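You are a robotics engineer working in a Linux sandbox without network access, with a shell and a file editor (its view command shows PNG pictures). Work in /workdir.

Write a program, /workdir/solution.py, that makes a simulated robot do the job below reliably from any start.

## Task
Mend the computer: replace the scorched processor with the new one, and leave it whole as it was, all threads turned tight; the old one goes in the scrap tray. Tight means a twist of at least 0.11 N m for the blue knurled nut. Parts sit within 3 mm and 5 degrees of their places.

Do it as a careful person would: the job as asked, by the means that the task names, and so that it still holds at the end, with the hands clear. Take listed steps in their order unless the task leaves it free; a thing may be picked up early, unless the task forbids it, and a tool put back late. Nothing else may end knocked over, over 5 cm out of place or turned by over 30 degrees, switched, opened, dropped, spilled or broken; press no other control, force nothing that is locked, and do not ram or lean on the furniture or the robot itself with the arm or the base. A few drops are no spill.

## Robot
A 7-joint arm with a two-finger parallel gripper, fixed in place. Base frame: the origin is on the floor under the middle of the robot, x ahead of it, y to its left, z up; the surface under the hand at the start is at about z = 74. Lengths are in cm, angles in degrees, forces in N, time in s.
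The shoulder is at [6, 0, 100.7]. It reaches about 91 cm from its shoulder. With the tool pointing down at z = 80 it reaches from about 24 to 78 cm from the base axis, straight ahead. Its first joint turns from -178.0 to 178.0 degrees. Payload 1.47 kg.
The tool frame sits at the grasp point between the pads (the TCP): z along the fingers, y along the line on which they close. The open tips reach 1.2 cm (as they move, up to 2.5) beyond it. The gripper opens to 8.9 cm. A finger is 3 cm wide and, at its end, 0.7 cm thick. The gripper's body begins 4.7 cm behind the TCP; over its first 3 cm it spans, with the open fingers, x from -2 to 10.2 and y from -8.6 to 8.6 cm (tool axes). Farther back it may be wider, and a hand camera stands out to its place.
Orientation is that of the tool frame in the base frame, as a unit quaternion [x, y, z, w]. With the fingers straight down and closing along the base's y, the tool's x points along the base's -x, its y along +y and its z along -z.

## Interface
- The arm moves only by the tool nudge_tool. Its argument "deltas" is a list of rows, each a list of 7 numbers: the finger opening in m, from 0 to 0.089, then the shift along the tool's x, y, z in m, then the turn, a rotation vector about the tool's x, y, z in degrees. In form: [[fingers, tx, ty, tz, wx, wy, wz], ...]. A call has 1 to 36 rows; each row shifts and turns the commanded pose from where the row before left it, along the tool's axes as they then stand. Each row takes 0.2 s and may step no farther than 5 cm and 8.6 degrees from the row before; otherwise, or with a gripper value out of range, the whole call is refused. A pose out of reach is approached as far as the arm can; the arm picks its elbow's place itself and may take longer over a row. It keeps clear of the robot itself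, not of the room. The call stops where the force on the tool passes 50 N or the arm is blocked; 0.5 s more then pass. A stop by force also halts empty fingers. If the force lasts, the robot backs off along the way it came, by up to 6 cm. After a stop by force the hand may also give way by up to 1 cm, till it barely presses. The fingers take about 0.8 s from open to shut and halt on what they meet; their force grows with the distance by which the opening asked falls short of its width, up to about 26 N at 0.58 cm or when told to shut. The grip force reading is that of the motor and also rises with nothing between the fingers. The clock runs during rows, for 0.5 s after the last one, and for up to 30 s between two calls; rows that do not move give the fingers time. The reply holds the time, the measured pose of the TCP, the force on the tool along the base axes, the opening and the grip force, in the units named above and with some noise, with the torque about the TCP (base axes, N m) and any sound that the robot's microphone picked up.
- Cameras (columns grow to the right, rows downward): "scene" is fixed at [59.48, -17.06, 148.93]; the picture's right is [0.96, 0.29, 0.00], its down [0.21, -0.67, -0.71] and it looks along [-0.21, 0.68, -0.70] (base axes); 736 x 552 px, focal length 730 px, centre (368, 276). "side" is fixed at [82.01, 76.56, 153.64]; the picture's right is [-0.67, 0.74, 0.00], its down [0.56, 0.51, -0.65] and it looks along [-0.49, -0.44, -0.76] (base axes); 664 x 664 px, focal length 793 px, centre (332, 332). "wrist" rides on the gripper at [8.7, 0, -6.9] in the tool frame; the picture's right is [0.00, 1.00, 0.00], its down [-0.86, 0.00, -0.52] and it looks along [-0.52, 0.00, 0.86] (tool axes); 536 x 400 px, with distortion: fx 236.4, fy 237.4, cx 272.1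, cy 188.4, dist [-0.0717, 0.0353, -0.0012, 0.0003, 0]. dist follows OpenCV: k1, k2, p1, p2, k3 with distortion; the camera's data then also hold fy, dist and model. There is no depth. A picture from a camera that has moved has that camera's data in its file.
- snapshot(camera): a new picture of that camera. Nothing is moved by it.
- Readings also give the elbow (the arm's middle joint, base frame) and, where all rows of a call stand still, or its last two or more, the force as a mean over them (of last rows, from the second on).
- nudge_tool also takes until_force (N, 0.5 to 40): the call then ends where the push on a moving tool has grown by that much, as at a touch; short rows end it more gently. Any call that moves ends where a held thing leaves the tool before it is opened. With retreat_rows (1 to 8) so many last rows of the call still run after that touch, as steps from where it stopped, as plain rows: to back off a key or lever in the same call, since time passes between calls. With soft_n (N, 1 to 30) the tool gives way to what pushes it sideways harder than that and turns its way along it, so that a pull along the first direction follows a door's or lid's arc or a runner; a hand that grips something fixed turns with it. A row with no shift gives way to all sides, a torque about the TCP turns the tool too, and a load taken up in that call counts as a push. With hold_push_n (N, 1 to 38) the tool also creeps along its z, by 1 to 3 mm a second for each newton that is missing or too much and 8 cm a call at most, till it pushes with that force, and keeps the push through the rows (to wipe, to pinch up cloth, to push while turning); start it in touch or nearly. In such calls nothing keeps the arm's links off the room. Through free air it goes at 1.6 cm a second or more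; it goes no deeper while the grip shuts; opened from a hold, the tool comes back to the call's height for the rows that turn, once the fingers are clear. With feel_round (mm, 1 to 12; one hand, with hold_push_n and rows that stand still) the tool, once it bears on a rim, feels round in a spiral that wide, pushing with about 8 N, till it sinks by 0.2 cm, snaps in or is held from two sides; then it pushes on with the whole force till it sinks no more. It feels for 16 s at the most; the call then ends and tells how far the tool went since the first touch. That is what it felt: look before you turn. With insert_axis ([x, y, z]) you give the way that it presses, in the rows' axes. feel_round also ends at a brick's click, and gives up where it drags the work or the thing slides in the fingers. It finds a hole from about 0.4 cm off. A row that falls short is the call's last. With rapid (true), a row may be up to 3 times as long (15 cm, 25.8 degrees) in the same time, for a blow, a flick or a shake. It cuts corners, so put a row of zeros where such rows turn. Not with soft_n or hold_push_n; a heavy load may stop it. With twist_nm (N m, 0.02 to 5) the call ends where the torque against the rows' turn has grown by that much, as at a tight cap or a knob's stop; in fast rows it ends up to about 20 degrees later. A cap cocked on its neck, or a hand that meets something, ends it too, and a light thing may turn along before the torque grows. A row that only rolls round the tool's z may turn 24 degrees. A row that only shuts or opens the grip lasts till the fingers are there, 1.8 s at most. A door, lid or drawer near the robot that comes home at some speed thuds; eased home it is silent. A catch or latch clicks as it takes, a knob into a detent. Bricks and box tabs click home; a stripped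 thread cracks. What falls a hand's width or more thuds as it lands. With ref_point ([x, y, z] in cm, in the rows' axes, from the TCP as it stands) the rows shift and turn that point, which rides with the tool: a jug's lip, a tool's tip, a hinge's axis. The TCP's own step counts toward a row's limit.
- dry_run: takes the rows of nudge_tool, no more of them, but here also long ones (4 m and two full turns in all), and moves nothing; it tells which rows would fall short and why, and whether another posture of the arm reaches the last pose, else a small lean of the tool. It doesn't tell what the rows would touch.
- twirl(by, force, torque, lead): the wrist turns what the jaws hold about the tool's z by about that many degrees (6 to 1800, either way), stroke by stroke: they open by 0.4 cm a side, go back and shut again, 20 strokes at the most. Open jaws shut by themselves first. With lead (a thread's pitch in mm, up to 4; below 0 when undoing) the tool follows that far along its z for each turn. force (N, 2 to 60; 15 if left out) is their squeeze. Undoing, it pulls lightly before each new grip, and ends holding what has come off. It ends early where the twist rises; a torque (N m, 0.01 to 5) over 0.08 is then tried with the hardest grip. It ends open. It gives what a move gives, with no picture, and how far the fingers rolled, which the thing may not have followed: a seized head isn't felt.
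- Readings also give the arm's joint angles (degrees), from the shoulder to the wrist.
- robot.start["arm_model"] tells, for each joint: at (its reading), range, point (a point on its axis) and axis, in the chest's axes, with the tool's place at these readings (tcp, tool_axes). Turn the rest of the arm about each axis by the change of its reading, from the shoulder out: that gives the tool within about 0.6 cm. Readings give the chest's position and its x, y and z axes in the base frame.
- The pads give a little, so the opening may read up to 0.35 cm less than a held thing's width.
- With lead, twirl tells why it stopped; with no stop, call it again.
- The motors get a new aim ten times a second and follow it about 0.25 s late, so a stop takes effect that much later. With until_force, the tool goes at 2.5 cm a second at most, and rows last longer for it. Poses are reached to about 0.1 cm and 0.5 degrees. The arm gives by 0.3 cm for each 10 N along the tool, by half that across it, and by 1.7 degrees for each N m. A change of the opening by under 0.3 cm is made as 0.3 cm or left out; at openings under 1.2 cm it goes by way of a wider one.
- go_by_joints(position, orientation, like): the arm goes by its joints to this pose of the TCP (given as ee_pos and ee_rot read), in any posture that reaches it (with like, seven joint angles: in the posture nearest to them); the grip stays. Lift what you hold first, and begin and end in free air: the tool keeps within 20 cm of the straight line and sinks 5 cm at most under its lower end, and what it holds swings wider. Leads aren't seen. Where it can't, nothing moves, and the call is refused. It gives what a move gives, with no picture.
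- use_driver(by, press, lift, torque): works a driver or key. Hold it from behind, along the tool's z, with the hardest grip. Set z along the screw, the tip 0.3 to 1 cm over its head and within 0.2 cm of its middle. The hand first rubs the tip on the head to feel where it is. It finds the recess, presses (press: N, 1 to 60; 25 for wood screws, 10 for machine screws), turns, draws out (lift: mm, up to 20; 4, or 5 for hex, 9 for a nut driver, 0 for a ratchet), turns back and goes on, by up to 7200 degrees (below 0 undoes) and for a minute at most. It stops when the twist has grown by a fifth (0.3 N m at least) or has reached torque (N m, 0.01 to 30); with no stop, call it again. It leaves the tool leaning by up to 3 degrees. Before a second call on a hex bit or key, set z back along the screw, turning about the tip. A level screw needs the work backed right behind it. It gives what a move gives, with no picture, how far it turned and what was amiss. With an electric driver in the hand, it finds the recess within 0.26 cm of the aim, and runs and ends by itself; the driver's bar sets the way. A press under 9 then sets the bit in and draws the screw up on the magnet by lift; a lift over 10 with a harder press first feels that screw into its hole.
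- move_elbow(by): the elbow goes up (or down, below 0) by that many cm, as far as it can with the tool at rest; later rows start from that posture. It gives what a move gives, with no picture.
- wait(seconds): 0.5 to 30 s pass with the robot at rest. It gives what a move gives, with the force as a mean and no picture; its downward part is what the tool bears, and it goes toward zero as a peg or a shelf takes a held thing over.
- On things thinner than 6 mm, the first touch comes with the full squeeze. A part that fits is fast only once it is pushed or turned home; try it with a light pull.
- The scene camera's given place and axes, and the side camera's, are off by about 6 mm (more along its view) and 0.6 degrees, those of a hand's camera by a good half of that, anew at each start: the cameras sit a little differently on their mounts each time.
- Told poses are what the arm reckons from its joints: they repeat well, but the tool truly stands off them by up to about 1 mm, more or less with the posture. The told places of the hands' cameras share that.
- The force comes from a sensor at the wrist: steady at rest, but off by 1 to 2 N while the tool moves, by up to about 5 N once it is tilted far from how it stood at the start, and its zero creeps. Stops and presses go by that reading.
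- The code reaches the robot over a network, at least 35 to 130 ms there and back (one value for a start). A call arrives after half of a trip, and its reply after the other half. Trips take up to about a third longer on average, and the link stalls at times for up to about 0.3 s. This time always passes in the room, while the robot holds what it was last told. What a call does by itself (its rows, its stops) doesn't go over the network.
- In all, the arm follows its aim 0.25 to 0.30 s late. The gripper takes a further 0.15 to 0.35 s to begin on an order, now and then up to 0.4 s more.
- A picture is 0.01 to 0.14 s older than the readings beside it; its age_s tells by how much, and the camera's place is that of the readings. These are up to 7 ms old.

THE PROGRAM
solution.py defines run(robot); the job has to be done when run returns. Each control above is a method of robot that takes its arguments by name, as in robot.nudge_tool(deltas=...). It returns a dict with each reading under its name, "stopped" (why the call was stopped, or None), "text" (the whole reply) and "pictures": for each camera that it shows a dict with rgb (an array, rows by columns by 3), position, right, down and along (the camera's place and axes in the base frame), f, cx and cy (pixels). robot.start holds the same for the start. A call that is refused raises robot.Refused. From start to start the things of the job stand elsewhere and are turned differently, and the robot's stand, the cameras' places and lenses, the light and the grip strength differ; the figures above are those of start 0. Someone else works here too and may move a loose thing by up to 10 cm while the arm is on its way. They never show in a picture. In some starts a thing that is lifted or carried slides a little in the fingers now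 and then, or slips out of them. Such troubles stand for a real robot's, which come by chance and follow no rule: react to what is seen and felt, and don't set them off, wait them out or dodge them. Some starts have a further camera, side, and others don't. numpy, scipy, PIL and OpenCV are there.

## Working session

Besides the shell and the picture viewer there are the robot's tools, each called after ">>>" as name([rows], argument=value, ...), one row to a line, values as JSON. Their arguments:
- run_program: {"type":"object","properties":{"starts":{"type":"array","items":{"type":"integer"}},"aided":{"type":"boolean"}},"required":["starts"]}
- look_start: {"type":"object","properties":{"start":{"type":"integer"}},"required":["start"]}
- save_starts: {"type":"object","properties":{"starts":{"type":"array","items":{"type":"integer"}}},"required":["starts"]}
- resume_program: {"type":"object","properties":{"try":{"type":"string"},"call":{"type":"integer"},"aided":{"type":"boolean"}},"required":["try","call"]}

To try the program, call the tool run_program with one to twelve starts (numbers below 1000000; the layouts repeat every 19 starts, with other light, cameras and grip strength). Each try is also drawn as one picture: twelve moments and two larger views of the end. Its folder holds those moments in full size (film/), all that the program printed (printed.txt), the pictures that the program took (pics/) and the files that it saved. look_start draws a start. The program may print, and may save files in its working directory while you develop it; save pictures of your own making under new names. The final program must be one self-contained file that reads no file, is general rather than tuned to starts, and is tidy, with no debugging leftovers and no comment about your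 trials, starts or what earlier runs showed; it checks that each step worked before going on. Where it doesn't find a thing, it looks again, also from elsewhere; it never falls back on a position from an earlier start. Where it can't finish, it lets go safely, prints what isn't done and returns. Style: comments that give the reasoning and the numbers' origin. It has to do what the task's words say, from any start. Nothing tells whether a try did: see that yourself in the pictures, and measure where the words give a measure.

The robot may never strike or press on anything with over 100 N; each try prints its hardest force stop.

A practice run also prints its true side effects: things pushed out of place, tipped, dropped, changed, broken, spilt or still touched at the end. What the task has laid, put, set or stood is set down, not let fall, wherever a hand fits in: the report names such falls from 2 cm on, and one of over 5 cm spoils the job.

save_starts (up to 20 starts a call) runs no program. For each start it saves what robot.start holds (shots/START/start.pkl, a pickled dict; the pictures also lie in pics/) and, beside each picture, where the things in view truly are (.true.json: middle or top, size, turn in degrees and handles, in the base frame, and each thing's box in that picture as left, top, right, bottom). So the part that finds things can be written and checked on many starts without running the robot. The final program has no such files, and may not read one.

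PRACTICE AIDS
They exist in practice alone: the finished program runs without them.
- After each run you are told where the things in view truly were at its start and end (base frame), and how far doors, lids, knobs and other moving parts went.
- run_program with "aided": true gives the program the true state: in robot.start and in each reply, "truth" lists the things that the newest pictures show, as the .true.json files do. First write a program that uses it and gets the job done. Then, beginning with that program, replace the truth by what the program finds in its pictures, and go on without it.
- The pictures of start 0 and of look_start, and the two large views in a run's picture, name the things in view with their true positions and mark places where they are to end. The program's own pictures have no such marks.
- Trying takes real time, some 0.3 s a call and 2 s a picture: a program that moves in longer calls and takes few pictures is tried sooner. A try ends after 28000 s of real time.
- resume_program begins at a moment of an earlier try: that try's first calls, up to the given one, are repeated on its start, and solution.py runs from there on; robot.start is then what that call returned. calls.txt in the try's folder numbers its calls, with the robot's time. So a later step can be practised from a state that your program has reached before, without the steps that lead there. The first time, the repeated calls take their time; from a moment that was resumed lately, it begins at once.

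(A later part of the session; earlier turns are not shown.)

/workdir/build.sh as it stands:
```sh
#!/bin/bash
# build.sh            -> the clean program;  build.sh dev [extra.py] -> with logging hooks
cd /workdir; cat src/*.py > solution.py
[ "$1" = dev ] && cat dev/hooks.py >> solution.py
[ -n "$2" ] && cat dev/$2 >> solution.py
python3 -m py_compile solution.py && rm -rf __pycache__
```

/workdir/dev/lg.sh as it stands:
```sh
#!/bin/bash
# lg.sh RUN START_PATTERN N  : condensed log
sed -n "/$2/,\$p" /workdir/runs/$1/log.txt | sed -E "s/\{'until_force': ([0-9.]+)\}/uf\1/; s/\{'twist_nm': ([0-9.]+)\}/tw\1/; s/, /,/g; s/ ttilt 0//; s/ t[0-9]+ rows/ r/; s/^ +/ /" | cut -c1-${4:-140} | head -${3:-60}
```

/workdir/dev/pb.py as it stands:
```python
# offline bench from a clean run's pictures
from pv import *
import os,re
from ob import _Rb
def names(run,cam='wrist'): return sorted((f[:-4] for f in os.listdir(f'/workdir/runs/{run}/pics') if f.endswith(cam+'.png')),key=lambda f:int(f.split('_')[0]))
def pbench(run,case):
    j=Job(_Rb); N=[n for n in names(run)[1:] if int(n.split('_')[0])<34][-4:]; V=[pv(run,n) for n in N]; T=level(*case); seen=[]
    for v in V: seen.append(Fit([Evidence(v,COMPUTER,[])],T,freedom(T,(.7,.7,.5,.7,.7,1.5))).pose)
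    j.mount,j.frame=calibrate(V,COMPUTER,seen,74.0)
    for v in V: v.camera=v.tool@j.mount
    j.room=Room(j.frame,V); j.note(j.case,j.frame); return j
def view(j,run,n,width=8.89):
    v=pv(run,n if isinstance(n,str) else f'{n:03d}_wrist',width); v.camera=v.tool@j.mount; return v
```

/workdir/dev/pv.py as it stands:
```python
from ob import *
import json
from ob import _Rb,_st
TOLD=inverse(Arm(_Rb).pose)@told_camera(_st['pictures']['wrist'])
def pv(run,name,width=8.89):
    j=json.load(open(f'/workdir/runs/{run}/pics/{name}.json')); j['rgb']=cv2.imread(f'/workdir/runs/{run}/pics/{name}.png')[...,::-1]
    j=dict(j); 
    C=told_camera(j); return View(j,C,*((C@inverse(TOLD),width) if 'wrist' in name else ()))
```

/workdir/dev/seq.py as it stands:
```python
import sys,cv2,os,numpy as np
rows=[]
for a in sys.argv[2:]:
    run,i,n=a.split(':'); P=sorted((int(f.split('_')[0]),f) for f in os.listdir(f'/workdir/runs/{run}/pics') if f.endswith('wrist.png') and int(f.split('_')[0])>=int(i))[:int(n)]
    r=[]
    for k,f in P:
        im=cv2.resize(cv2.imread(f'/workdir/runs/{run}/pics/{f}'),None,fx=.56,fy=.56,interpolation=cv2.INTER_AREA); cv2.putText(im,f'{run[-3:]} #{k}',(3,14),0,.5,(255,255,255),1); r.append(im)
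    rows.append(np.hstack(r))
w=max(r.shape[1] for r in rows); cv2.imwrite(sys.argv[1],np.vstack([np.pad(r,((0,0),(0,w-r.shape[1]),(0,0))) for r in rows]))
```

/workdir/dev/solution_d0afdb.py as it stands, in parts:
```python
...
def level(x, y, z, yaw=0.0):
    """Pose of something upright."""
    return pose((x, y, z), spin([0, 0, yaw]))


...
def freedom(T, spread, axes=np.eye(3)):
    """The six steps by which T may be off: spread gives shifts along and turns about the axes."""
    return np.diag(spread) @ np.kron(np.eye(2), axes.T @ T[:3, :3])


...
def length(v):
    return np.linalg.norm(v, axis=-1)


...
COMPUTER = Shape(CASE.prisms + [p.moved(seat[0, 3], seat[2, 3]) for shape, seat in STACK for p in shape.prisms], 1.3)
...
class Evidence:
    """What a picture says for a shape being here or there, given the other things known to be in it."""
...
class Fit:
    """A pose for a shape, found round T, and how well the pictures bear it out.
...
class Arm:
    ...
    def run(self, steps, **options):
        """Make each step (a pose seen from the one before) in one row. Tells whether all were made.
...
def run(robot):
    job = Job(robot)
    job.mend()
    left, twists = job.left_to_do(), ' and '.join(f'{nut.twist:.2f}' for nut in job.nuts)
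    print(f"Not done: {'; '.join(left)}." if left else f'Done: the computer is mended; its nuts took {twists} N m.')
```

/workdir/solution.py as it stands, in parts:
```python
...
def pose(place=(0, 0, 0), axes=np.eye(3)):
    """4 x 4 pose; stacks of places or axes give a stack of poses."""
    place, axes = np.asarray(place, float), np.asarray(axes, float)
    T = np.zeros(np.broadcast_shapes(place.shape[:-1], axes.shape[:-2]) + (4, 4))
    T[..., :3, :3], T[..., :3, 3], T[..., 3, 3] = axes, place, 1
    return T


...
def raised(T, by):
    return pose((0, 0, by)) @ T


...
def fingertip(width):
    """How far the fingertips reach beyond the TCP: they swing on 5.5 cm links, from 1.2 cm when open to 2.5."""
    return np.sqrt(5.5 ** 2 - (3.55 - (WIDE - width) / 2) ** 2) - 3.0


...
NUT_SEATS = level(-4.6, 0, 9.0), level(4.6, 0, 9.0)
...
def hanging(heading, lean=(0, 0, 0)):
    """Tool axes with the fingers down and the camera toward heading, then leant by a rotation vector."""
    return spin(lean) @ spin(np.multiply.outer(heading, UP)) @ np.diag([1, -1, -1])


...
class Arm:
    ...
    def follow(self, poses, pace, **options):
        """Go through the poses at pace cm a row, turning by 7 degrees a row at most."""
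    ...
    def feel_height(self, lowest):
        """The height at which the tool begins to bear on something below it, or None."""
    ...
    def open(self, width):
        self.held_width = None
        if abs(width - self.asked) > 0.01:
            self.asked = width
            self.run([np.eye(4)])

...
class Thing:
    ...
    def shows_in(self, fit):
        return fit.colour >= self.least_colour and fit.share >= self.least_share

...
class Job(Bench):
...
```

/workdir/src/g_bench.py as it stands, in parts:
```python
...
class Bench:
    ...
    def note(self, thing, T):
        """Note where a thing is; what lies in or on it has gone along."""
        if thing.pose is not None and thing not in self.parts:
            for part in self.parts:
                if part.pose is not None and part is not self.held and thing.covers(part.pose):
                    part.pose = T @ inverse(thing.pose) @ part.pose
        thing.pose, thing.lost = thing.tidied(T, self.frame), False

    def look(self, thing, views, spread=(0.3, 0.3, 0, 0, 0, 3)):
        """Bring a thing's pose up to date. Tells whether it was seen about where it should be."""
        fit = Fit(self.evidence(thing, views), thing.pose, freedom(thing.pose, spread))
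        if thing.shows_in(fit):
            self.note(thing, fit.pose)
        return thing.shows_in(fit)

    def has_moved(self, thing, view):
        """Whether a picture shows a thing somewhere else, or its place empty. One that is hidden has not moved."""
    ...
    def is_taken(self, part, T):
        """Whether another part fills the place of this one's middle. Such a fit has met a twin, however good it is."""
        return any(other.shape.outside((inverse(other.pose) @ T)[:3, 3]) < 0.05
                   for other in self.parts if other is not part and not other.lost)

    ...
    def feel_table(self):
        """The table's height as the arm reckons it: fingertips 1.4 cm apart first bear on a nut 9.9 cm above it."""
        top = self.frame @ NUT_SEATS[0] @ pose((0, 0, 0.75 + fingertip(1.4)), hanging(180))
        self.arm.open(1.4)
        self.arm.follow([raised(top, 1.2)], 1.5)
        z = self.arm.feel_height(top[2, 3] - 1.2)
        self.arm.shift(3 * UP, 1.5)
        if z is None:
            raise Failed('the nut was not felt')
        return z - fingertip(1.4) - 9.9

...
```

>>> run_program(starts=[271], aided=true)

```text
start 271: the program ran to its end; ended at 145 s after 108 calls; force stops 0; side effects: none; picture: runs/040_start271/film.png
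truly, at the start (base frame, cm): new processor middle [53.8, 16.5, 76.1], turned -81.0 degrees; finned cooling block middle [47.5, 0.0, 78.7], turned -90.0 degrees; processor fan middle [47.5, 0.0, 81.3], turned -90.0 degrees; blue knurled nut middle [47.5, 4.6, 83.0], turned -90.0 degrees; blue knurled nut middle [47.5, -4.6, 83.0], turned -90.0 degrees; scrap tray top [52.1, -22.6, 74.4], turned -97.0 degrees; processor carrier middle [53.8, 16.5, 74.9], turned -81.0 degrees; open computer case middle [47.5, 0.0, 78.6], turned -90.0 degrees; computer leaflet middle [74.7, -2.4, 87.3], turned -93.0 degrees
truly, at the end (base frame, cm): new processor middle [53.8, 16.5, 76.1], turned -81.0 degrees; finned cooling block middle [47.5, 0.0, 78.7], turned -90.0 degrees; processor fan middle [47.5, 0.0, 81.3], turned -90.0 degrees; blue knurled nut middle [47.5, 4.6, 83.0], turned -90.0 degrees; blue knurled nut middle [47.5, -4.6, 83.0], turned -90.0 degrees; scrap tray top [52.1, -22.6, 74.4], turned -97.0 degrees; open computer case middle [47.5, 0.0, 78.6], turned -90.0 degrees; processor carrier middle [53.8, 16.5, 74.9], turned -81.0 degrees; computer leaflet middle [74.7, -2.4, 87.3], turned -93.0 degrees; scrap tray middle [52.1, -22.6, 75.2], turned -97.0 degrees
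#36 Mishap: the nut was not felt.
#73 Mishap: the nut was not felt.
Not done: put the scorched processor in the scrap tray; fit the new processor; tighten the nuts.
calls 108 time 144.8
```

```bash
cd /workdir && dev/lg.sh 040_start271 "^feel_table" 32 105 | sed -E 's/; the commanded.*//; s/ w1\.[0-9]+ g[0-9.]+ j7 [-0-9.]+//; s/ T-?[0-9.]+//'; grep -A28 "^feel_table" runs/040_start271/log.txt | tail -28 | grep '#' | sed -E 's/; the commanded.*//; s/ w1\.[0-9]+ g[0-9.]+ j7 [-0-9.]+//; s/ T-?[0-9.]+//; s/, /,/g' | cut -c1-100 | head -14; python3 dev/seq.py v/ov.png 039_start268:474:5 039_start268:567:5
```

```text
feel_table  #15 t30
 #18 r 2 {} p[47.55,4.78,86.36] F[-1.5,3.6,5.5] 
 #19 r 36 uf2.5 p[47.52,4.66,86.35] F[0.1,0.3,0.2] @ 3: touch
 #20 r 2 {} p[47.5,4.68,86.35] F[-0.1,0.1,-0.2] 
 #21 r 1 {} p[47.49,4.68,86.35] F[0.1,1.2,1.3] 
 #22 r 2 {} p[47.47,4.63,86.35] F[0.8,1.7,2.2] 
 #23 r 1 {} p[47.48,4.64,86.35] F[0.1,1.4,2.7] 
 #24 r 2 {} p[47.48,4.64,86.35] F[0.2,1.2,2.7] 
 #25 r 1 {} p[47.48,4.64,86.35] F[0.1,1.3,2.7] 
 #26 r 2 {} p[47.48,4.64,86.35] F[0.2,1.2,2.7] 
 #27 r 1 {} p[47.49,4.64,86.34] F[-1.0,1.1,5.0] 
 #28 r 2 {} p[47.49,4.64,86.34] F[-0.7,1.2,4.7] 
 #29 r 1 {} p[47.49,4.64,86.34] F[-0.7,1.1,4.8] 
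 #30 r 2 {} p[47.49,4.64,86.34] F[-0.7,1.0,4.6] 
 #31 r 1 {} p[47.5,4.64,86.34] F[-1.9,0.9,6.9] 
 #32 r 2 {} p[47.5,4.64,86.34] F[-1.9,0.8,6.8] 
 #33 r 1 {} p[47.5,4.64,86.34] F[-1.8,0.9,7.0] 
 #34 r 2 {} p[47.5,4.64,86.34] F[-2.0,1.0,7.0] 
 #35 r 1 {} p[47.51,4.64,86.34] F[-2.7,0.7,8.6] 
!! Failed in feel_table: the nut was not felt #36 p[47.5,4.6,88.9]
free_hand  #36 t51
 #38 r 1 uf10 p[47.5,4.66,93.45] F[-0.3,0.0,-0.1] 
survey  #38 t54
 J 5 [9.0,-8.0,-2.0,131.0,-0.0,57.0,-83.0] [48.0,5.0,93.0]
 hunt[5] comp c0.07 o0.65 s0.79 at [48.6,-0.4,74.9] tilt 0 err [1.09,-0.45] yaw -1.3 3.3s
 hunt[5] comp c0.02 o0.38 s0.44 at [47.7,2.7,73.2] tilt 0 err [0.16,2.67] yaw 177.6 3.3s
 hunt[5] comp c0.03 o0.37 s0.38 at [48.9,1.9,73.5] tilt 0 err [1.42,1.86] yaw 100.8 3.3s
 hunt[5] comp c0.07 o0.65 s0.80 at [48.5,-0.6,75.0] tilt 0 err [1.02,-0.55] yaw -1.2 2.3s
 hunt[5] comp c0.07 o0.65 s0.79 at [48.6,-0.5,74.9] tilt 0 err [1.06,-0.5] yaw -1.3 2.3s
 hunt[5] comp c0.07 o0.65 s0.79 at [48.6,-0.5,74.9] tilt 0 err [1.06,-0.5] yaw -1.3 2.3s
 GBJ #41 dt 0.8 [-3.0,-19.0,2.0,118.0,1.0,81.0,-1.0] -> [-1.0,-19.0,-0.0,118.0,0.0,81.0,-0.0] [-0.05,-0.0
 J 6 [-1.0,-10.0,0.0,117.0,-0.0,73.0,1.0] [49.0,-1.0,103.0]
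feel_table  #90 t128
   #92 t131 rows 2 {} p[47.58,4.71,86.36] F[-1.7,2.4,3.8] 
   #93 t132 rows 36 {'until_force': 2.5} p[47.6,4.69,86.36] F[-0.4,0.4,0.0] @ 3: touch
   #94 t133 rows 2 {} p[47.58,4.69,86.36] F[-0.5,0.2,-0.2] 
   #95 t134 rows 1 {} p[47.58,4.69,86.36] F[-0.5,0.2,-0.2] 
   #96 t135 rows 2 {} p[47.59,4.69,86.36] F[-0.4,0.1,-0.2] 
   #97 t135 rows 1 {} p[47.6,4.69,86.36] F[-0.8,0.0,2.0] 
   #98 t136 rows 2 {} p[47.6,4.69,86.36] F[-0.7,0.0,2.3] 
   #99 t137 rows 1 {} p[47.6,4.69,86.36] F[-0.8,-0.1,2.1] 
   #100 t138 rows 2 {} p[47.6,4.69,86.36] F[-0.8,0.0,2.3] 
   #101 t139 rows 1 {} p[47.61,4.69,86.36] F[-1.6,-0.1,4.2] 
   #102 t140 rows 2 {} p[47.61,4.69,86.36] F[-1.6,-0.1,4.3] 
   #103 t141 rows 1 {} p[47.61,4.69,86.36] F[-1.7,-0.1,4.3] 
   #104 t142 rows 2 {} p[47.61,4.69,86.36] F[-1.8,0.0,4.2] 
```

View /workdir/v/ov.png

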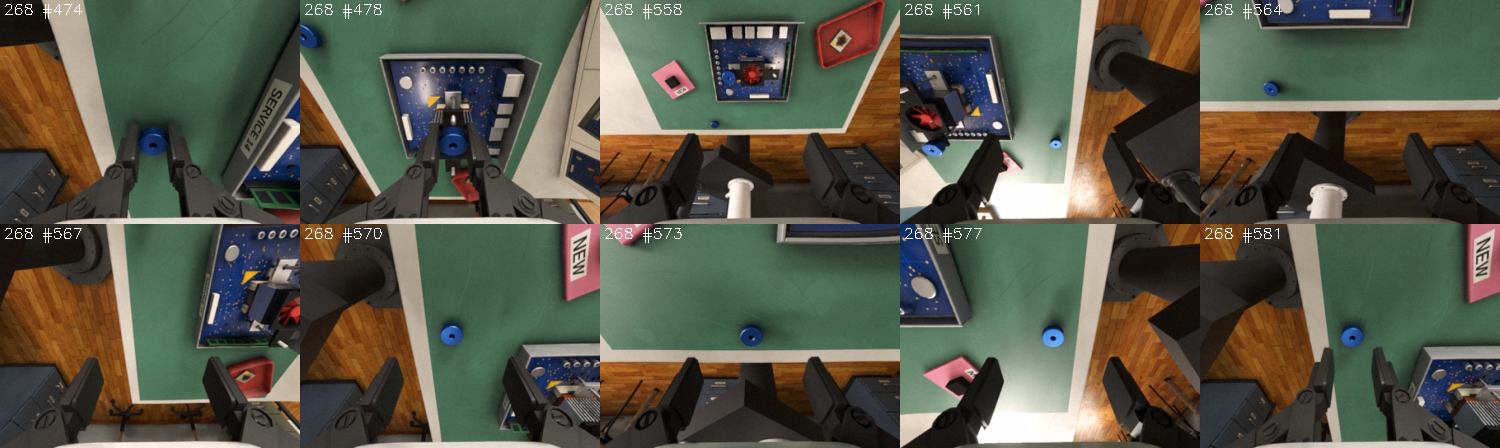

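```bash
cd /workdir && python3 - <<'E'
import cv2,numpy as np
r=[]
for k in (232,268,290,321,370,415,455,558):
    im=cv2.imread(f'runs/039_start268/pics/{k:03d}_wrist.png'); im=cv2.resize(im,None,fx=.5,fy=.5,interpolation=cv2.INTER_AREA); cv2.putText(im,str(k),(3,14),0,.5,(255,255,255),1); r.append(im)
r2=[]
for k in (458,461,465,469):
    im=cv2.imread(f'runs/039_start268/pics/{k:03d}_wrist.png'); im=cv2.resize(im,None,fx=.5,fy=.5,interpolation=cv2.INTER_AREA); cv2.putText(im,str(k),(3,14),0,.5,(255,255,255),1); r2.append(im)
cv2.imwrite('v/ov.png',np.vstack([np.hstack(r[:4]),np.hstack(r[4:]),np.hstack(r2)]))
E
```

```text
(no output)
```

View /workdir/v/ov.png

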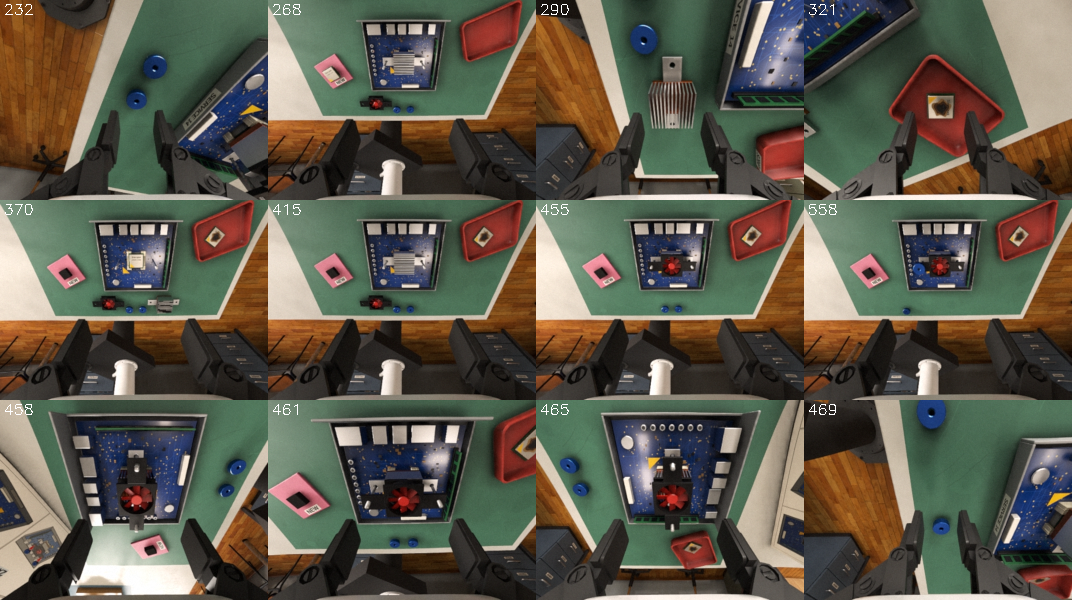

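```bash
cd /workdir && ls runs/039_start262/pics | grep wrist.png | sed 's/_wrist.png//' | sort -n | sed -n 12,48p | tr '\n' ' '; echo; awk '{if($2-p>6) printf "%s:%.0f(%s) ",$1,$2-p,substr($4,1,3); p=$2}' runs/039_start262/calls.txt | cut -c1-700; echo;  awk '{if($2-p>6) printf "%s:%.0f(%s) ",$1,$2-p,substr($4,1,3); p=$2}' runs/037_start243/calls.txt | cut -c1-700
```

```text
063 068 132 137 145 152 156 221 226 233 240 244 250 255 263 269 273 283 302 305 308 311 314 318 321 325 330 335 342 348 353 358 362 378 384 393 412 
2:13(nud) 28:6(nud) 43:7(nud) 109:10(nud) 188:10(nud) 215:10(nud) 246:11(nud) 270:8(nud) 289:14(nud) 315:12(nud) 366:6(nud) 386:10(nud) 431:10(nud) 475:10(nud) 560:10(nud) 757:6(nud) 

2:13(nud) 28:6(nud) 43:7(nud) 115:10(nud) 125:6(nud) 192:10(nud) 218:11(nud) 244:11(nud) 270:14(nud) 296:13(nud) 315:6(nud) 335:12(nud) 360:7(nud) 370:10(nud) 401:7(nud) 417:10(nud) 508:10(nud) 709:7(nud) 
```

```bash
cd /workdir && python3 dev/seq.py v/ov.png 039_start262:263:5 039_start262:305:5;  sed -n 266,292p runs/039_start262/calls.txt | awk '{printf "%s %s %s; ",$1,$2,substr($4,1,3)}'
```

```text
266 492.7 sna; 267 495.9 nud; 268 496.9 nud; 269 497.0 sna; 270 504.5 nud; 271 505.5 nud; 272 505.5 sna; 273 508.8 nud; 274 509.8 nud; 275 509.8 sna; 276 513.1 nud; 277 514.0 nud; 278 514.1 sna; 279 518.5 nud; 280 524.3 nud; 281 525.3 nud; 282 525.3 sna; 283 527.1 nud; 284 528.5 nud; 285 530.5 nud; 286 531.4 nud; 287 531.5 sna; 288 532.6 nud; 289 546.7 nud; 290 547.7 nud; 291 547.8 sna; 292 549.0 nud; 
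```

View /workdir/v/ov.png

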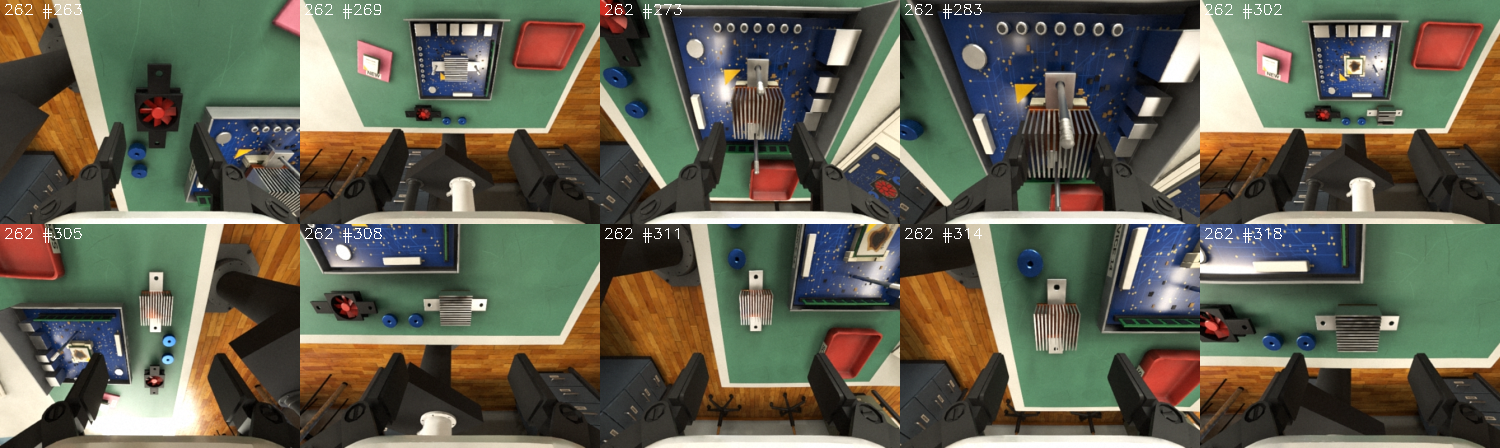

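```bash
cd /workdir && python3 - <<'E'
p='src/g_bench.py'; s=open(p).read()
a='''        if thing.shows_in(fit):
            self.note(thing, fit.pose)
        return thing.shows_in(fit)

    def has_moved'''
b='''        seen = thing.shows_in(fit) and not self.is_taken(thing, fit.pose)
        if seen:
            self.note(thing, fit.pose)
        return seen

    def has_moved'''
assert a in s; s=s.replace(a,b)
a='''        """The table's height as the arm reckons it: fingertips 1.4 cm apart first bear on a nut 9.9 cm above it."""
        top = self.frame @ NUT_SEATS[0] @ pose((0, 0, 0.75 + fingertip(1.4)), hanging(180))
        self.arm.open(1.4)
        self.arm.follow([raised(top, 1.2)], 1.5)
        z = self.arm.feel_height(top[2, 3] - 1.2)
'''
b='''        """The table's height as the arm reckons it: fingertips 1.4 cm apart first bear on a nut 9.9 cm above it.

        The camera's told place is worst along its view, so the nut is felt for from 3 cm above to 3 below.
        """
        top = self.frame @ NUT_SEATS[0] @ pose((0, 0, 0.75 + fingertip(1.4)), hanging(180))
        self.arm.open(1.4)
        self.arm.follow([raised(top, 3)], 1.5)
        z = self.arm.feel_height(top[2, 3] - 3)
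'''
assert a in s; s=s.replace(a,b)
open(p,'w').write(s)
E
./build.sh dev; cat >> solution.py <<'E'
_sv0=Job.survey
def _sv1(s):
    _sv0(s); s.done=True
Job.survey=_sv1
_c0=calibrate
def calibrate(v,s,a,h=None):
    r=_c0(v,s,a,h); print('z %.2f'%r[1][2,3],end=' '); return r
E
cat > dev/t37.py <<'E'
from ob import *
import glob
# height error of the first calibration over the logged runs
out=[]
for f in sorted(glob.glob('../runs/0[23]*/log.txt')):
    L=[l for l in open(f) if l.startswith('fix')]
    if L: out.append(eval(L[0].split('table')[0][4:]))
out=np.array(out); print(len(out),out.mean(0),out.std(0),out.min(0),out.max(0))
E
cd dev && python3 t37.py
```

```text
46 [ 8.68 -0.02 -6.91] [0.29 0.24 0.36] [ 8.24 -0.46 -7.47] [ 9.32  0.45 -5.95]
```

>>> run_program(starts=[271], aided=true)

```text
start 271: the program ran to its end; ended at 48 s after 27 calls; force stops 0; side effects: none; picture: runs/041_start271/film.png
truly, at the start (base frame, cm): new processor middle [53.8, 16.5, 76.1], turned -81.0 degrees; finned cooling block middle [47.5, 0.0, 78.7], turned -90.0 degrees; processor fan middle [47.5, 0.0, 81.3], turned -90.0 degrees; blue knurled nut middle [47.5, 4.6, 83.0], turned -90.0 degrees; blue knurled nut middle [47.5, -4.6, 83.0], turned -90.0 degrees; scrap tray top [52.1, -22.6, 74.4], turned -97.0 degrees; processor carrier middle [53.8, 16.5, 74.9], turned -81.0 degrees; open computer case middle [47.5, 0.0, 78.6], turned -90.0 degrees; computer leaflet middle [74.7, -2.4, 87.3], turned -93.0 degrees
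truly, at the end (base frame, cm): new processor middle [53.8, 16.5, 76.1], turned -81.0 degrees; finned cooling block middle [47.5, 0.0, 78.7], turned -90.0 degrees; processor fan middle [47.5, 0.0, 81.3], turned -90.0 degrees; blue knurled nut middle [47.5, 4.6, 83.0], turned -90.0 degrees; blue knurled nut middle [47.5, -4.6, 83.0], turned -90.0 degrees; scrap tray top [52.1, -22.6, 74.4], turned -97.0 degrees; open computer case middle [47.5, 0.0, 78.6], turned -90.0 degrees; processor carrier middle [53.8, 16.5, 74.9], turned -81.0 degrees; computer leaflet middle [74.7, -2.4, 87.3], turned -93.0 degrees; scrap tray middle [52.1, -22.6, 75.2], turned -97.0 degrees
z 72.55 z 74.05 Not done: put the scorched processor in the scrap tray; fit the new processor; tighten the nuts.
calls 27 time 48.1
```

```bash
cd /workdir && tail -1 runs/041_start271/log.txt; grep -A12 "^feel_table" runs/041_start271/log.txt | sed -E 's/; the commanded.*//; s/ w1\.[0-9]+ g[0-9.]+ j7 [-0-9.]+//; s/, /,/g' | cut -c1-130 | head -8
```

```text
fix [9.32, 0.15, -7.44] table 74.04637321159379
feel_table  #15 t30
   #19 t41 rows 36 {'until_force': 2.5} p[47.55,4.56,86.36] F[0.1,0.1,0.5] T0.01 @ 26: touch
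   #20 t42 rows 36 {'until_force': 2.5} p[47.55,4.56,86.36] F[-0.3,0.1,0.7] T0.0 @ 4: touch
  J 5 [9.0,-4.0,-3.0,135.0,-0.0,50.0,-84.0] [47.0,5.0,89.0]
  fit[5] comp c0.07 o0.65 s0.85 moved [0.37,1.08,0.8] [-0.0,0.6,-1.1] err [1.13,-0.35] yaw -1.0 ttilt 0
  hunt[5] tray c0.96 o0.53 s0.50 at [52.2,-22.6,74.0] tilt 0 err [0.07,0.05] yaw 179.6 ttilt 0 0.8s
  hunt[5] tray c0.96 o0.53 s0.50 at [52.2,-22.6,74.0] tilt 0 err [0.07,0.05] yaw 179.5 ttilt 0 0.8s
  hunt[5] tray c0.96 o0.53 s0.50 at [52.2,-22.6,74.0] tilt 0 err [0.08,0.05] yaw 179.7 ttilt 0 0.8s
```

```bash
cd /workdir && ./build.sh && cd dev && cat > t38.py <<'E'
from pb import *
from multiprocessing import Pool
CASEAT={8:(30.1,44.2,-45),9:(33.6,47.7,-45),10:(51.3,44.2,-45),11:(47.7,40.7,-45),12:(37.1,37.1,-45),13:(44.2,44.2,-45),14:(37.1,44.2,-45),15:(44.2,44.2,-45),16:(47.5,-5,-90),17:(40.7,47.7,-45),18:(44.2,44.2,-45),0:(40.7,40.7,-45),1:(47.5,10,-90),2:(51.3,37.1,-45),3:(30.1,44.2,-45),4:(40.7,33.6,-45),5:(47.5,0,-90),6:(44.2,30.1,-45),7:(33.6,40.7,-45)}
def one(run):
    x,y,yaw=CASEAT[int(run.split('start')[1])%19]
    N=[n for n in names(run)[1:] if int(n.split('_')[0])<24][-4:]; V=[pv(run,n) for n in N]; T=level(x,y,74,yaw)
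    seen=[Fit([Evidence(v,COMPUTER,[])],T,freedom(T,(.7,.7,.5,.7,.7,1.5))).pose for v in V]
    a=calibrate(V,COMPUTER,seen)[1]; b=calibrate(V,COMPUTER,seen,seen[-1][2,3])[1]
    return a[2,3]-74,b[2,3]-74,length(a[:2,3]-(x,y)),length(b[:2,3]-(x,y))
runs=[r for r in sorted(os.listdir('../runs')) if r[:3] in('031','032','035','037','038','039')]
R=np.array(Pool(2).map(one,runs)); print(len(R),'mean',R.mean(0),'std',R.std(0),'min',R.min(0),'max',R.max(0))
E
timeout 560 python3 t38.py
```

```text
72 mean [0.04 0.07 0.09 0.09] std [0.44 0.46 0.05 0.05] min [-1.43 -1.48  0.    0.  ] max [1.15 1.12 0.23 0.23]
```

```bash
cd /workdir && ./build.sh && python3 dev/unused.py && awk 'length>120' solution.py; grep -c "development hooks" solution.py; md5sum solution.py; rm -rf src_bak_041; cp -r src src_bak_041
```

```text
unused ['_']
undefined []
tidied {'frame'}
tidied {'frame'}
0
00421b931b518144e4b8b556dc9a7852  solution.py
```

>>> run_program(starts=[272,273,274,275,276,277,278,279,280,281,282,283])

```text
start 272: the program ran to its end; ended at 1506 s after 898 calls; force stops 0; side effects: none; picture: runs/042_start272/film.png
truly, at the start (base frame, cm): new processor middle [36.5, 46.6, 76.1], turned -62.0 degrees; finned cooling block middle [44.2, 30.1, 78.7], turned -45.0 degrees; processor fan middle [44.2, 30.1, 81.3], turned -45.0 degrees; blue knurled nut middle [40.9, 33.3, 83.0], turned -45.0 degrees; blue knurled nut middle [47.4, 26.8, 83.0], turned -45.0 degrees; scrap tray top [58.5, 10.7, 74.4], turned -21.0 degrees; spacer tube middle [13.0, 73.5, 79.0], turned -45.0 degrees; processor carrier middle [36.5, 46.6, 74.9], turned -62.0 degrees; bronze bush middle [7.9, 78.6, 76.1], turned -45.0 degrees; magnet rotor middle [17.0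, 83.2, 79.6], turned -45.0 degrees
truly, at the end (base frame, cm): new processor middle [44.2, 30.1, 76.8], turned -45.0 degrees; finned cooling block middle [44.2, 30.1, 78.7], turned -45.0 degrees; processor fan middle [44.2, 30.0, 81.3], turned -45.0 degrees; blue knurled nut middle [40.9, 33.3, 83.0], turned -146.0 degrees; blue knurled nut middle [47.4, 26.8, 83.0], turned -4.0 degrees; scorched processor middle [58.5, 10.8, 74.7], turned -78.0 degrees; scrap tray top [58.5, 10.7, 74.4], turned -21.0 degrees; open computer case middle [44.2, 30.0, 78.6], turned -45.0 degrees; processor carrier middle [36.5, 46.6, 74.9], turned -62.0 degrees; computer leaflet middle [64.8, 48.7, 87.3], turned -51.0 degrees; scrap tray middle [58.5, 10.7, 75.2], turned -21.0 degrees
Mishap: a part slipped out of the fingers.
Mishap: the cooling block is not where it was.
Mishap: the hand did not get to its place.
Done: the computer is mended; its nuts took 0.21 and 0.18 N m.

start 273: the program ran to its end; ended at 1365 s after 855 calls; force stops 0; side effects: none; picture: runs/042_start273/film.png
truly, at the start (base frame, cm): new processor middle [30.2, 61.8, 76.1], turned -44.0 degrees; finned cooling block middle [33.6, 40.7, 78.7], turned -45.0 degrees; processor fan middle [33.6, 40.7, 81.3], turned -45.0 degrees; blue knurled nut middle [30.3, 43.9, 83.0], turned -45.0 degrees; blue knurled nut middle [36.8, 37.4, 83.0], turned -45.0 degrees; scrap tray top [44.6, 21.4, 74.4], turned -85.0 degrees; scrap tray middle [44.6, 21.4, 75.2], turned -85.0 degrees; open computer case middle [33.6, 40.7, 78.6], turned -45.0 degrees
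truly, at the end (base frame, cm): new processor middle [33.6, 40.6, 76.8], turned -45.0 degrees; finned cooling block middle [33.6, 40.7, 78.7], turned -45.0 degrees; processor fan middle [33.7, 40.6, 81.3], turned -45.0 degrees; blue knurled nut middle [30.3, 43.9, 83.0], turned -22.0 degrees; blue knurled nut middle [36.8, 37.4, 83.0], turned -123.0 degrees; scorched processor middle [44.6, 21.5, 74.7], turned -165.0 degrees; scrap tray top [44.6, 21.4, 74.4], turned -85.0 degrees; open computer case middle [33.6, 40.6, 78.6], turned -45.0 degrees; processor carrier middle [30.2, 61.8, 74.9], turned -44.0 degrees; scrap tray middle [44.6, 21.4, 75.2], turned -85.0 degrees; computer leaflet middle [55.4, 61.3, 87.3], turned -41.0 degrees
Mishap: the blue nut was missed by the fingers.
Done: the computer is mended; its nuts took 0.18 and 0.18 N m.

start 274: the program ran to its end; ended at 1287 s after 749 calls; force stops 0; side effects: none; picture: runs/042_start274/film.png
truly, at the start (base frame, cm): new processor middle [16.6, 63.5, 76.1], turned -62.0 degrees; finned cooling block middle [30.1, 44.2, 78.7], turned -45.0 degrees; processor fan middle [30.1, 44.2, 81.3], turned -45.0 degrees; blue knurled nut middle [26.8, 47.4, 83.0], turned -45.0 degrees; blue knurled nut middle [33.3, 40.9, 83.0], turned -45.0 degrees; scrap tray top [48.6, 35.2, 74.4], turned -68.0 degrees
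truly, at the end (base frame, cm): new processor middle [30.0, 44.1, 76.8], turned -45.0 degrees; finned cooling block middle [30.0, 44.1, 78.7], turned -45.0 degrees; processor fan middle [30.0, 44.1, 81.3], turned -45.0 degrees; blue knurled nut middle [26.8, 47.4, 83.0], turned -149.0 degrees; blue knurled nut middle [33.3, 40.9, 83.0], turned 99.0 degrees; scorched processor middle [48.5, 35.2, 74.7], turned -135.0 degrees; scrap tray top [48.6, 35.2, 74.4], turned -68.0 degrees; open computer case middle [30.0, 44.1, 78.6], turned -45.0 degrees; computer leaflet middle [52.9, 58.9, 87.3], turned -49.0 degrees; scrap tray middle [48.6, 35.2, 75.2], turned -68.0 degrees; processor carrier middle [16.6, 63.5, 74.9], turned -62.0 degrees
Mishap: a part slipped out of the fingers.
Done: the computer is mended; its nuts took 0.15 and 0.16 N m.

start 275: the program ran to its end; ended at 1370 s after 772 calls; force stops 0; side effects: none; picture: runs/042_start275/film.png
truly, at the start (base frame, cm): new processor middle [13.3, 62.4, 76.1], turned -51.0 degrees; finned cooling block middle [33.6, 47.7, 78.7], turned -45.0 degrees; processor fan middle [33.6, 47.7, 81.3], turned -45.0 degrees; blue knurled nut middle [30.3, 51.0, 83.0], turned -45.0 degrees; blue knurled nut middle [36.8, 44.5, 83.0], turned -45.0 degrees; scrap tray top [49.7, 32.5, 74.4], turned -32.0 degrees; open computer case middle [33.6, 47.7, 78.6], turned -45.0 degrees; processor carrier middle [13.3, 62.4, 74.9], turned -51.0 degrees
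truly, at the end (base frame, cm): new processor middle [33.5, 47.6, 76.8], turned -45.0 degrees; finned cooling block middle [33.5, 47.7, 78.7], turned -45.0 degrees; processor fan middle [33.5, 47.7, 81.3], turned -45.0 degrees; blue knurled nut middle [30.3, 50.9, 83.0], turned -41.0 degrees; blue knurled nut middle [36.8, 44.4, 83.0], turned -121.0 degrees; scorched processor middle [49.6, 32.5, 74.7], turned -105.0 degrees; scrap tray top [49.7, 32.5, 74.4], turned -32.0 degrees; open computer case middle [33.5, 47.6, 78.6], turned -45.0 degrees; scrap tray middle [49.7, 32.5, 75.2], turned -32.0 degrees; computer leaflet middle [55.0, 71.2, 87.3], turned -33.0 degrees; processor carrier middle [13.3, 62.4, 74.9], turned -51.0 degrees
Mishap: a part slipped out of the fingers.
Done: the computer is mended; its nuts took 0.18 and 0.22 N m.

start 276: the program ran to its end; ended at 1509 s after 844 calls; force stops 0; side effects: none; picture: runs/042_start276/film.png
truly, at the start (base frame, cm): new processor middle [40.0, 62.4, 76.1], turned -72.0 degrees; finned cooling block middle [51.3, 44.2, 78.7], turned -45.0 degrees; processor fan middle [51.3, 44.2, 81.3], turned -45.0 degrees; blue knurled nut middle [48.0, 47.4, 83.0], turned -45.0 degrees; blue knurled nut middle [54.5, 40.9, 83.0], turned -45.0 degrees; scrap tray top [60.8, 25.6, 74.4], turned -41.0 degrees
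truly, at the end (base frame, cm): new processor middle [51.3, 44.2, 76.8], turned -45.0 degrees; finned cooling block middle [51.3, 44.2, 78.7], turned -45.0 degrees; processor fan middle [51.3, 44.1, 81.3], turned -45.0 degrees; blue knurled nut middle [48.0, 47.4, 83.0], turned -145.0 degrees; blue knurled nut middle [54.5, 40.9, 83.0], turned -145.0 degrees; scorched processor middle [60.9, 25.8, 74.7], turned -105.0 degrees; scrap tray top [60.8, 25.6, 74.4], turned -41.0 degrees; open computer case middle [51.3, 44.2, 78.6], turned -45.0 degrees; computer leaflet middle [74.6, 60.9, 87.3], turned -34.0 degrees; scrap tray middle [60.8, 25.6, 75.2], turned -41.0 degrees; processor carrier middle [40.0, 62.4, 74.9], turned -72.0 degrees
Mishap: the new processor does not sit right.
Mishap: a part slipped out of the fingers.
Done: the computer is mended; its nuts took 0.27 and 0.20 N m.

start 277: the program ran to its end; ended at 1274 s after 711 calls; force stops 0; side effects: none; picture: runs/042_start277/film.png
truly, at the start (base frame, cm): new processor middle [39.0, 57.1, 76.1], turned -62.0 degrees; finned cooling block middle [47.7, 40.7, 78.7], turned -45.0 degrees; processor fan middle [47.7, 40.7, 81.3], turned -45.0 degrees; blue knurled nut middle [44.5, 43.9, 83.0], turned -45.0 degrees; blue knurled nut middle [51.0, 37.4, 83.0], turned -45.0 degrees; scrap tray top [61.1, 21.6, 74.4], turned -52.0 degrees; open computer case middle [47.7, 40.7, 78.6], turned -45.0 degrees; processor carrier middle [39.0, 57.1, 74.9], turned -62.0 degrees
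truly, at the end (base frame, cm): new processor middle [47.7, 40.6, 76.8], turned -45.0 degrees; finned cooling block middle [47.7, 40.6, 78.7], turned -45.0 degrees; processor fan middle [47.7, 40.6, 81.3], turned -44.0 degrees; blue knurled nut middle [44.4, 43.8, 83.0], turned -155.0 degrees; blue knurled nut middle [50.9, 37.3, 83.0], turned -9.0 degrees; scorched processor middle [61.1, 21.8, 74.7], turned -135.0 degrees; scrap tray top [61.1, 21.6, 74.4], turned -52.0 degrees; open computer case middle [47.7, 40.6, 78.6], turned -45.0 degrees; processor carrier middle [39.0, 57.1, 74.9], turned -62.0 degrees; computer leaflet middle [72.6, 54.3, 87.3], turned -40.0 degrees; scrap tray middle [61.1, 21.6, 75.2], turned -52.0 degrees
Done: the computer is mended; its nuts took 0.21 and 0.19 N m.

start 278: the program ran to its end; ended at 1415 s after 810 calls; force stops 0; side effects: none; picture: runs/042_start278/film.png
truly, at the start (base frame, cm): new processor middle [20.4, 54.1, 76.1], turned -24.0 degrees; finned cooling block middle [37.1, 37.1, 78.7], turned -45.0 degrees; processor fan middle [37.1, 37.1, 81.3], turned -45.0 degrees; blue knurled nut middle [33.9, 40.4, 83.0], turned -45.0 degrees; blue knurled nut middle [40.4, 33.9, 83.0], turned -45.0 degrees; scrap tray top [56.5, 21.0, 74.4], turned -40.0 degrees; processor carrier middle [20.4, 54.1, 74.9], turned -24.0 degrees
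truly, at the end (base frame, cm): new processor middle [37.1, 37.1, 76.8], turned -45.0 degrees; finned cooling block middle [37.1, 37.2, 78.7], turned -45.0 degrees; processor fan middle [37.1, 37.0, 81.3], turned -45.0 degrees; blue knurled nut middle [33.8, 40.3, 83.0], turned -27.0 degrees; blue knurled nut middle [40.4, 33.8, 83.0], turned -142.0 degrees; scorched processor middle [56.6, 21.3, 74.7], turned -104.0 degrees; scrap tray top [56.5, 21.0, 74.4], turned -40.0 degrees; open computer case middle [37.1, 37.1, 78.6], turned -45.0 degrees; computer leaflet middle [62.2, 54.7, 87.3], turned -60.0 degrees; processor carrier middle [20.4, 54.1, 74.9], turned -24.0 degrees; scrap tray middle [56.5, 21.0, 75.2], turned -40.0 degrees
Mishap: a part slipped out of the fingers.
Done: the computer is mended; its nuts took 0.30 and 0.22 N m.

start 279: the program ran to its end; ended at 1299 s after 809 calls; force stops 0; side effects: none; picture: runs/042_start279/film.png
truly, at the start (base frame, cm): new processor middle [28.2, 62.9, 76.1], turned -58.0 degrees; finned cooling block middle [44.2, 44.2, 78.7], turned -45.0 degrees; processor fan middle [44.2, 44.2, 81.3], turned -45.0 degrees; blue knurled nut middle [40.9, 47.4, 83.0], turned -45.0 degrees; blue knurled nut middle [47.4, 40.9, 83.0], turned -45.0 degrees; scrap tray top [69.2, 36.0, 74.4], turned -38.0 degrees; processor carrier middle [28.2, 62.9, 74.9], turned -58.0 degrees; open computer case middle [44.2, 44.2, 78.6], turned -45.0 degrees
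truly, at the end (base frame, cm): new processor middle [28.2, 62.9, 76.1], turned -58.0 degrees; finned cooling block middle [44.2, 44.2, 78.7], turned -45.0 degrees; processor fan middle [44.2, 44.2, 81.3], turned -45.0 degrees; blue knurled nut middle [40.9, 47.4, 83.0], turned -45.0 degrees; blue knurled nut middle [47.4, 40.9, 83.0], turned -45.0 degrees; scrap tray top [69.2, 36.0, 74.4], turned -38.0 degrees; open computer case middle [44.2, 44.2, 78.6], turned -45.0 degrees; computer leaflet middle [53.7, 68.1, 87.3], turned -44.0 degrees; scrap tray middle [69.2, 36.0, 75.2], turned -38.0 degrees; processor carrier middle [28.2, 62.9, 74.9], turned -58.0 degrees
Mishap: the scrap tray was not found.
Mishap: the scrap tray was not found.
Mishap: the scrap tray was not found.
Mishap: the scrap tray was not found.
Mishap: the scrap tray was not found.
Mishap: the scrap tray was not found.
Not done: put the scorched processor in the scrap tray; fit the new processor; tighten the nuts.

start 280: the program ran to its end; ended at 1301 s after 748 calls; force stops 0; side effects: none; picture: runs/042_start280/film.png
truly, at the start (base frame, cm): new processor middle [19.7, 60.0, 76.1], turned -25.0 degrees; finned cooling block middle [37.1, 44.2, 78.7], turned -45.0 degrees; processor fan middle [37.1, 44.2, 81.3], turned -45.0 degrees; blue knurled nut middle [33.9, 47.4, 83.0], turned -45.0 degrees; blue knurled nut middle [40.4, 40.9, 83.0], turned -45.0 degrees; scrap tray top [48.5, 26.0, 74.4], turned -22.0 degrees; processor carrier middle [19.7, 60.0, 74.9], turned -25.0 degrees; open computer case middle [37.1, 44.2, 78.6], turned -45.0 degrees
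truly, at the end (base frame, cm): new processor middle [37.1, 44.1, 76.8], turned -44.0 degrees; finned cooling block middle [37.2, 44.1, 78.7], turned -45.0 degrees; processor fan middle [37.1, 44.1, 81.3], turned -45.0 degrees; blue knurled nut middle [33.8, 47.4, 83.0], turned -165.0 degrees; blue knurled nut middle [40.3, 40.9, 83.0], turned -126.0 degrees; scorched processor middle [48.7, 26.2, 74.7], turned -105.0 degrees; scrap tray top [48.5, 26.0, 74.4], turned -22.0 degrees; open computer case middle [37.1, 44.1, 78.6], turned -45.0 degrees; computer leaflet middle [58.7, 59.3, 87.3], turned -48.0 degrees; scrap tray middle [48.5, 26.0, 75.2], turned -22.0 degrees; processor carrier middle [19.7, 60.0, 74.9], turned -25.0 degrees
Mishap: the blue nut is not where it was.
Done: the computer is mended; its nuts took 0.15 and 0.18 N m.

start 281: the program ran to its end; ended at 1275 s after 708 calls; force stops 0; side effects: none; picture: runs/042_start281/film.png
truly, at the start (base frame, cm): new processor middle [29.4, 59.2, 76.1], turned -65.0 degrees; finned cooling block middle [44.2, 44.2, 78.7], turned -45.0 degrees; processor fan middle [44.2, 44.2, 81.3], turned -45.0 degrees; blue knurled nut middle [40.9, 47.4, 83.0], turned -45.0 degrees; blue knurled nut middle [47.4, 40.9, 83.0], turned -45.0 degrees; scrap tray top [62.0, 32.4, 74.4], turned -47.0 degrees; processor carrier middle [29.4, 59.2, 74.9], turned -65.0 degrees
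truly, at the end (base frame, cm): new processor middle [44.1, 44.1, 76.8], turned -45.0 degrees; finned cooling block middle [44.2, 44.1, 78.7], turned -44.0 degrees; processor fan middle [44.1, 44.2, 81.3], turned -44.0 degrees; blue knurled nut middle [40.8, 47.4, 83.0], turned -1.0 degrees; blue knurled nut middle [47.4, 40.9, 83.0], turned -143.0 degrees; scorched processor middle [62.1, 32.5, 74.7], turned -105.0 degrees; scrap tray top [62.0, 32.4, 74.4], turned -47.0 degrees; open computer case middle [44.1, 44.1, 78.6], turned -45.0 degrees; processor carrier middle [29.4, 59.2, 74.9], turned -65.0 degrees; scrap tray middle [62.0, 32.4, 75.2], turned -47.0 degrees; computer leaflet middle [69.4, 63.6, 87.3], turned -62.0 degrees
Done: the computer is mended; its nuts took 0.18 and 0.20 N m.

start 282: the program ran to its end; ended at 1458 s after 842 calls; force stops 0; side effects: none; picture: runs/042_start282/film.png
truly, at the start (base frame, cm): new processor middle [44.3, 14.0, 76.1], turned -91.0 degrees; finned cooling block middle [47.5, -5.0, 78.7], turned -90.0 degrees; processor fan middle [47.5, -5.0, 81.3], turned -90.0 degrees; blue knurled nut middle [47.5, -0.4, 83.0], turned -90.0 degrees; blue knurled nut middle [47.5, -9.6, 83.0], turned -90.0 degrees; scrap tray top [52.2, -23.7, 74.4], turned -85.0 degrees; processor carrier middle [44.3, 14.0, 74.9], turned -91.0 degrees; spacer tube middle [56.2, 47.8, 79.0], turned -90.0 degrees; bronze bush middle [56.2, 55.0, 76.1], turned -90.0 degrees; magnet rotor middle [65.8, 51.8, 79.6], turned -90.0 degrees; rotor stand middle [62.8, 54.0, 75.7], turned -90.0 degrees; open computer case middle [47.5, -5.0, 78.6], turned -90.0 degrees
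truly, at the end (base frame, cm): new processor middle [47.4, -5.1, 76.8], turned -90.0 degrees; finned cooling block middle [47.4, -5.0, 78.7], turned -90.0 degrees; processor fan middle [47.4, -5.0, 81.3], turned -90.0 degrees; blue knurled nut middle [47.4, -0.4, 83.0], turned -67.0 degrees; blue knurled nut middle [47.4, -9.6, 83.0], turned 124.0 degrees; scorched processor middle [52.3, -23.7, 74.7], turned -150.0 degrees; scrap tray top [52.2, -23.7, 74.4], turned -85.0 degrees; open computer case middle [47.4, -5.0, 78.6], turned -90.0 degrees; scrap tray middle [52.2, -23.7, 75.2], turned -85.0 degrees; processor carrier middle [44.3, 14.0, 74.9], turned -91.0 degrees; computer leaflet middle [76.7, -7.9, 87.3], turned -100.0 degrees
Mishap: the blue nut is not on its stud.
Done: the computer is mended; its nuts took 0.27 and 0.20 N m.

start 283: the program ran to its end; ended at 1289 s after 733 calls; force stops 0; side effects: none; picture: runs/042_start283/film.png
truly, at the start (base frame, cm): new processor middle [25.2, 67.4, 76.1], turned -36.0 degrees; finned cooling block middle [40.7, 47.7, 78.7], turned -45.0 degrees; processor fan middle [40.7, 47.7, 81.3], turned -45.0 degrees; blue knurled nut middle [37.4, 51.0, 83.0], turned -45.0 degrees; blue knurled nut middle [43.9, 44.5, 83.0], turned -45.0 degrees; scrap tray top [55.3, 30.0, 74.4], turned -83.0 degrees; open computer case middle [40.7, 47.7, 78.6], turned -45.0 degrees
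truly, at the end (base frame, cm): new processor middle [40.7, 47.6, 76.8], turned -45.0 degrees; finned cooling block middle [40.6, 47.7, 78.7], turned -45.0 degrees; processor fan middle [40.6, 47.7, 81.3], turned -45.0 degrees; blue knurled nut middle [37.4, 50.9, 83.0], turned -21.0 degrees; blue knurled nut middle [43.9, 44.4, 83.0], turned -131.0 degrees; scorched processor middle [55.4, 30.2, 74.7], turned -15.0 degrees; scrap tray top [55.3, 30.0, 74.4], turned -83.0 degrees; open computer case middle [40.6, 47.7, 78.6], turned -45.0 degrees; scrap tray middle [55.3, 30.0, 75.2], turned -83.0 degrees; processor carrier middle [25.2, 67.4, 74.9], turned -36.0 degrees; computer leaflet middle [67.0, 68.0, 87.3], turned -52.0 degrees
Done: the computer is mended; its nuts took 0.15 and 0.15 N m.
```

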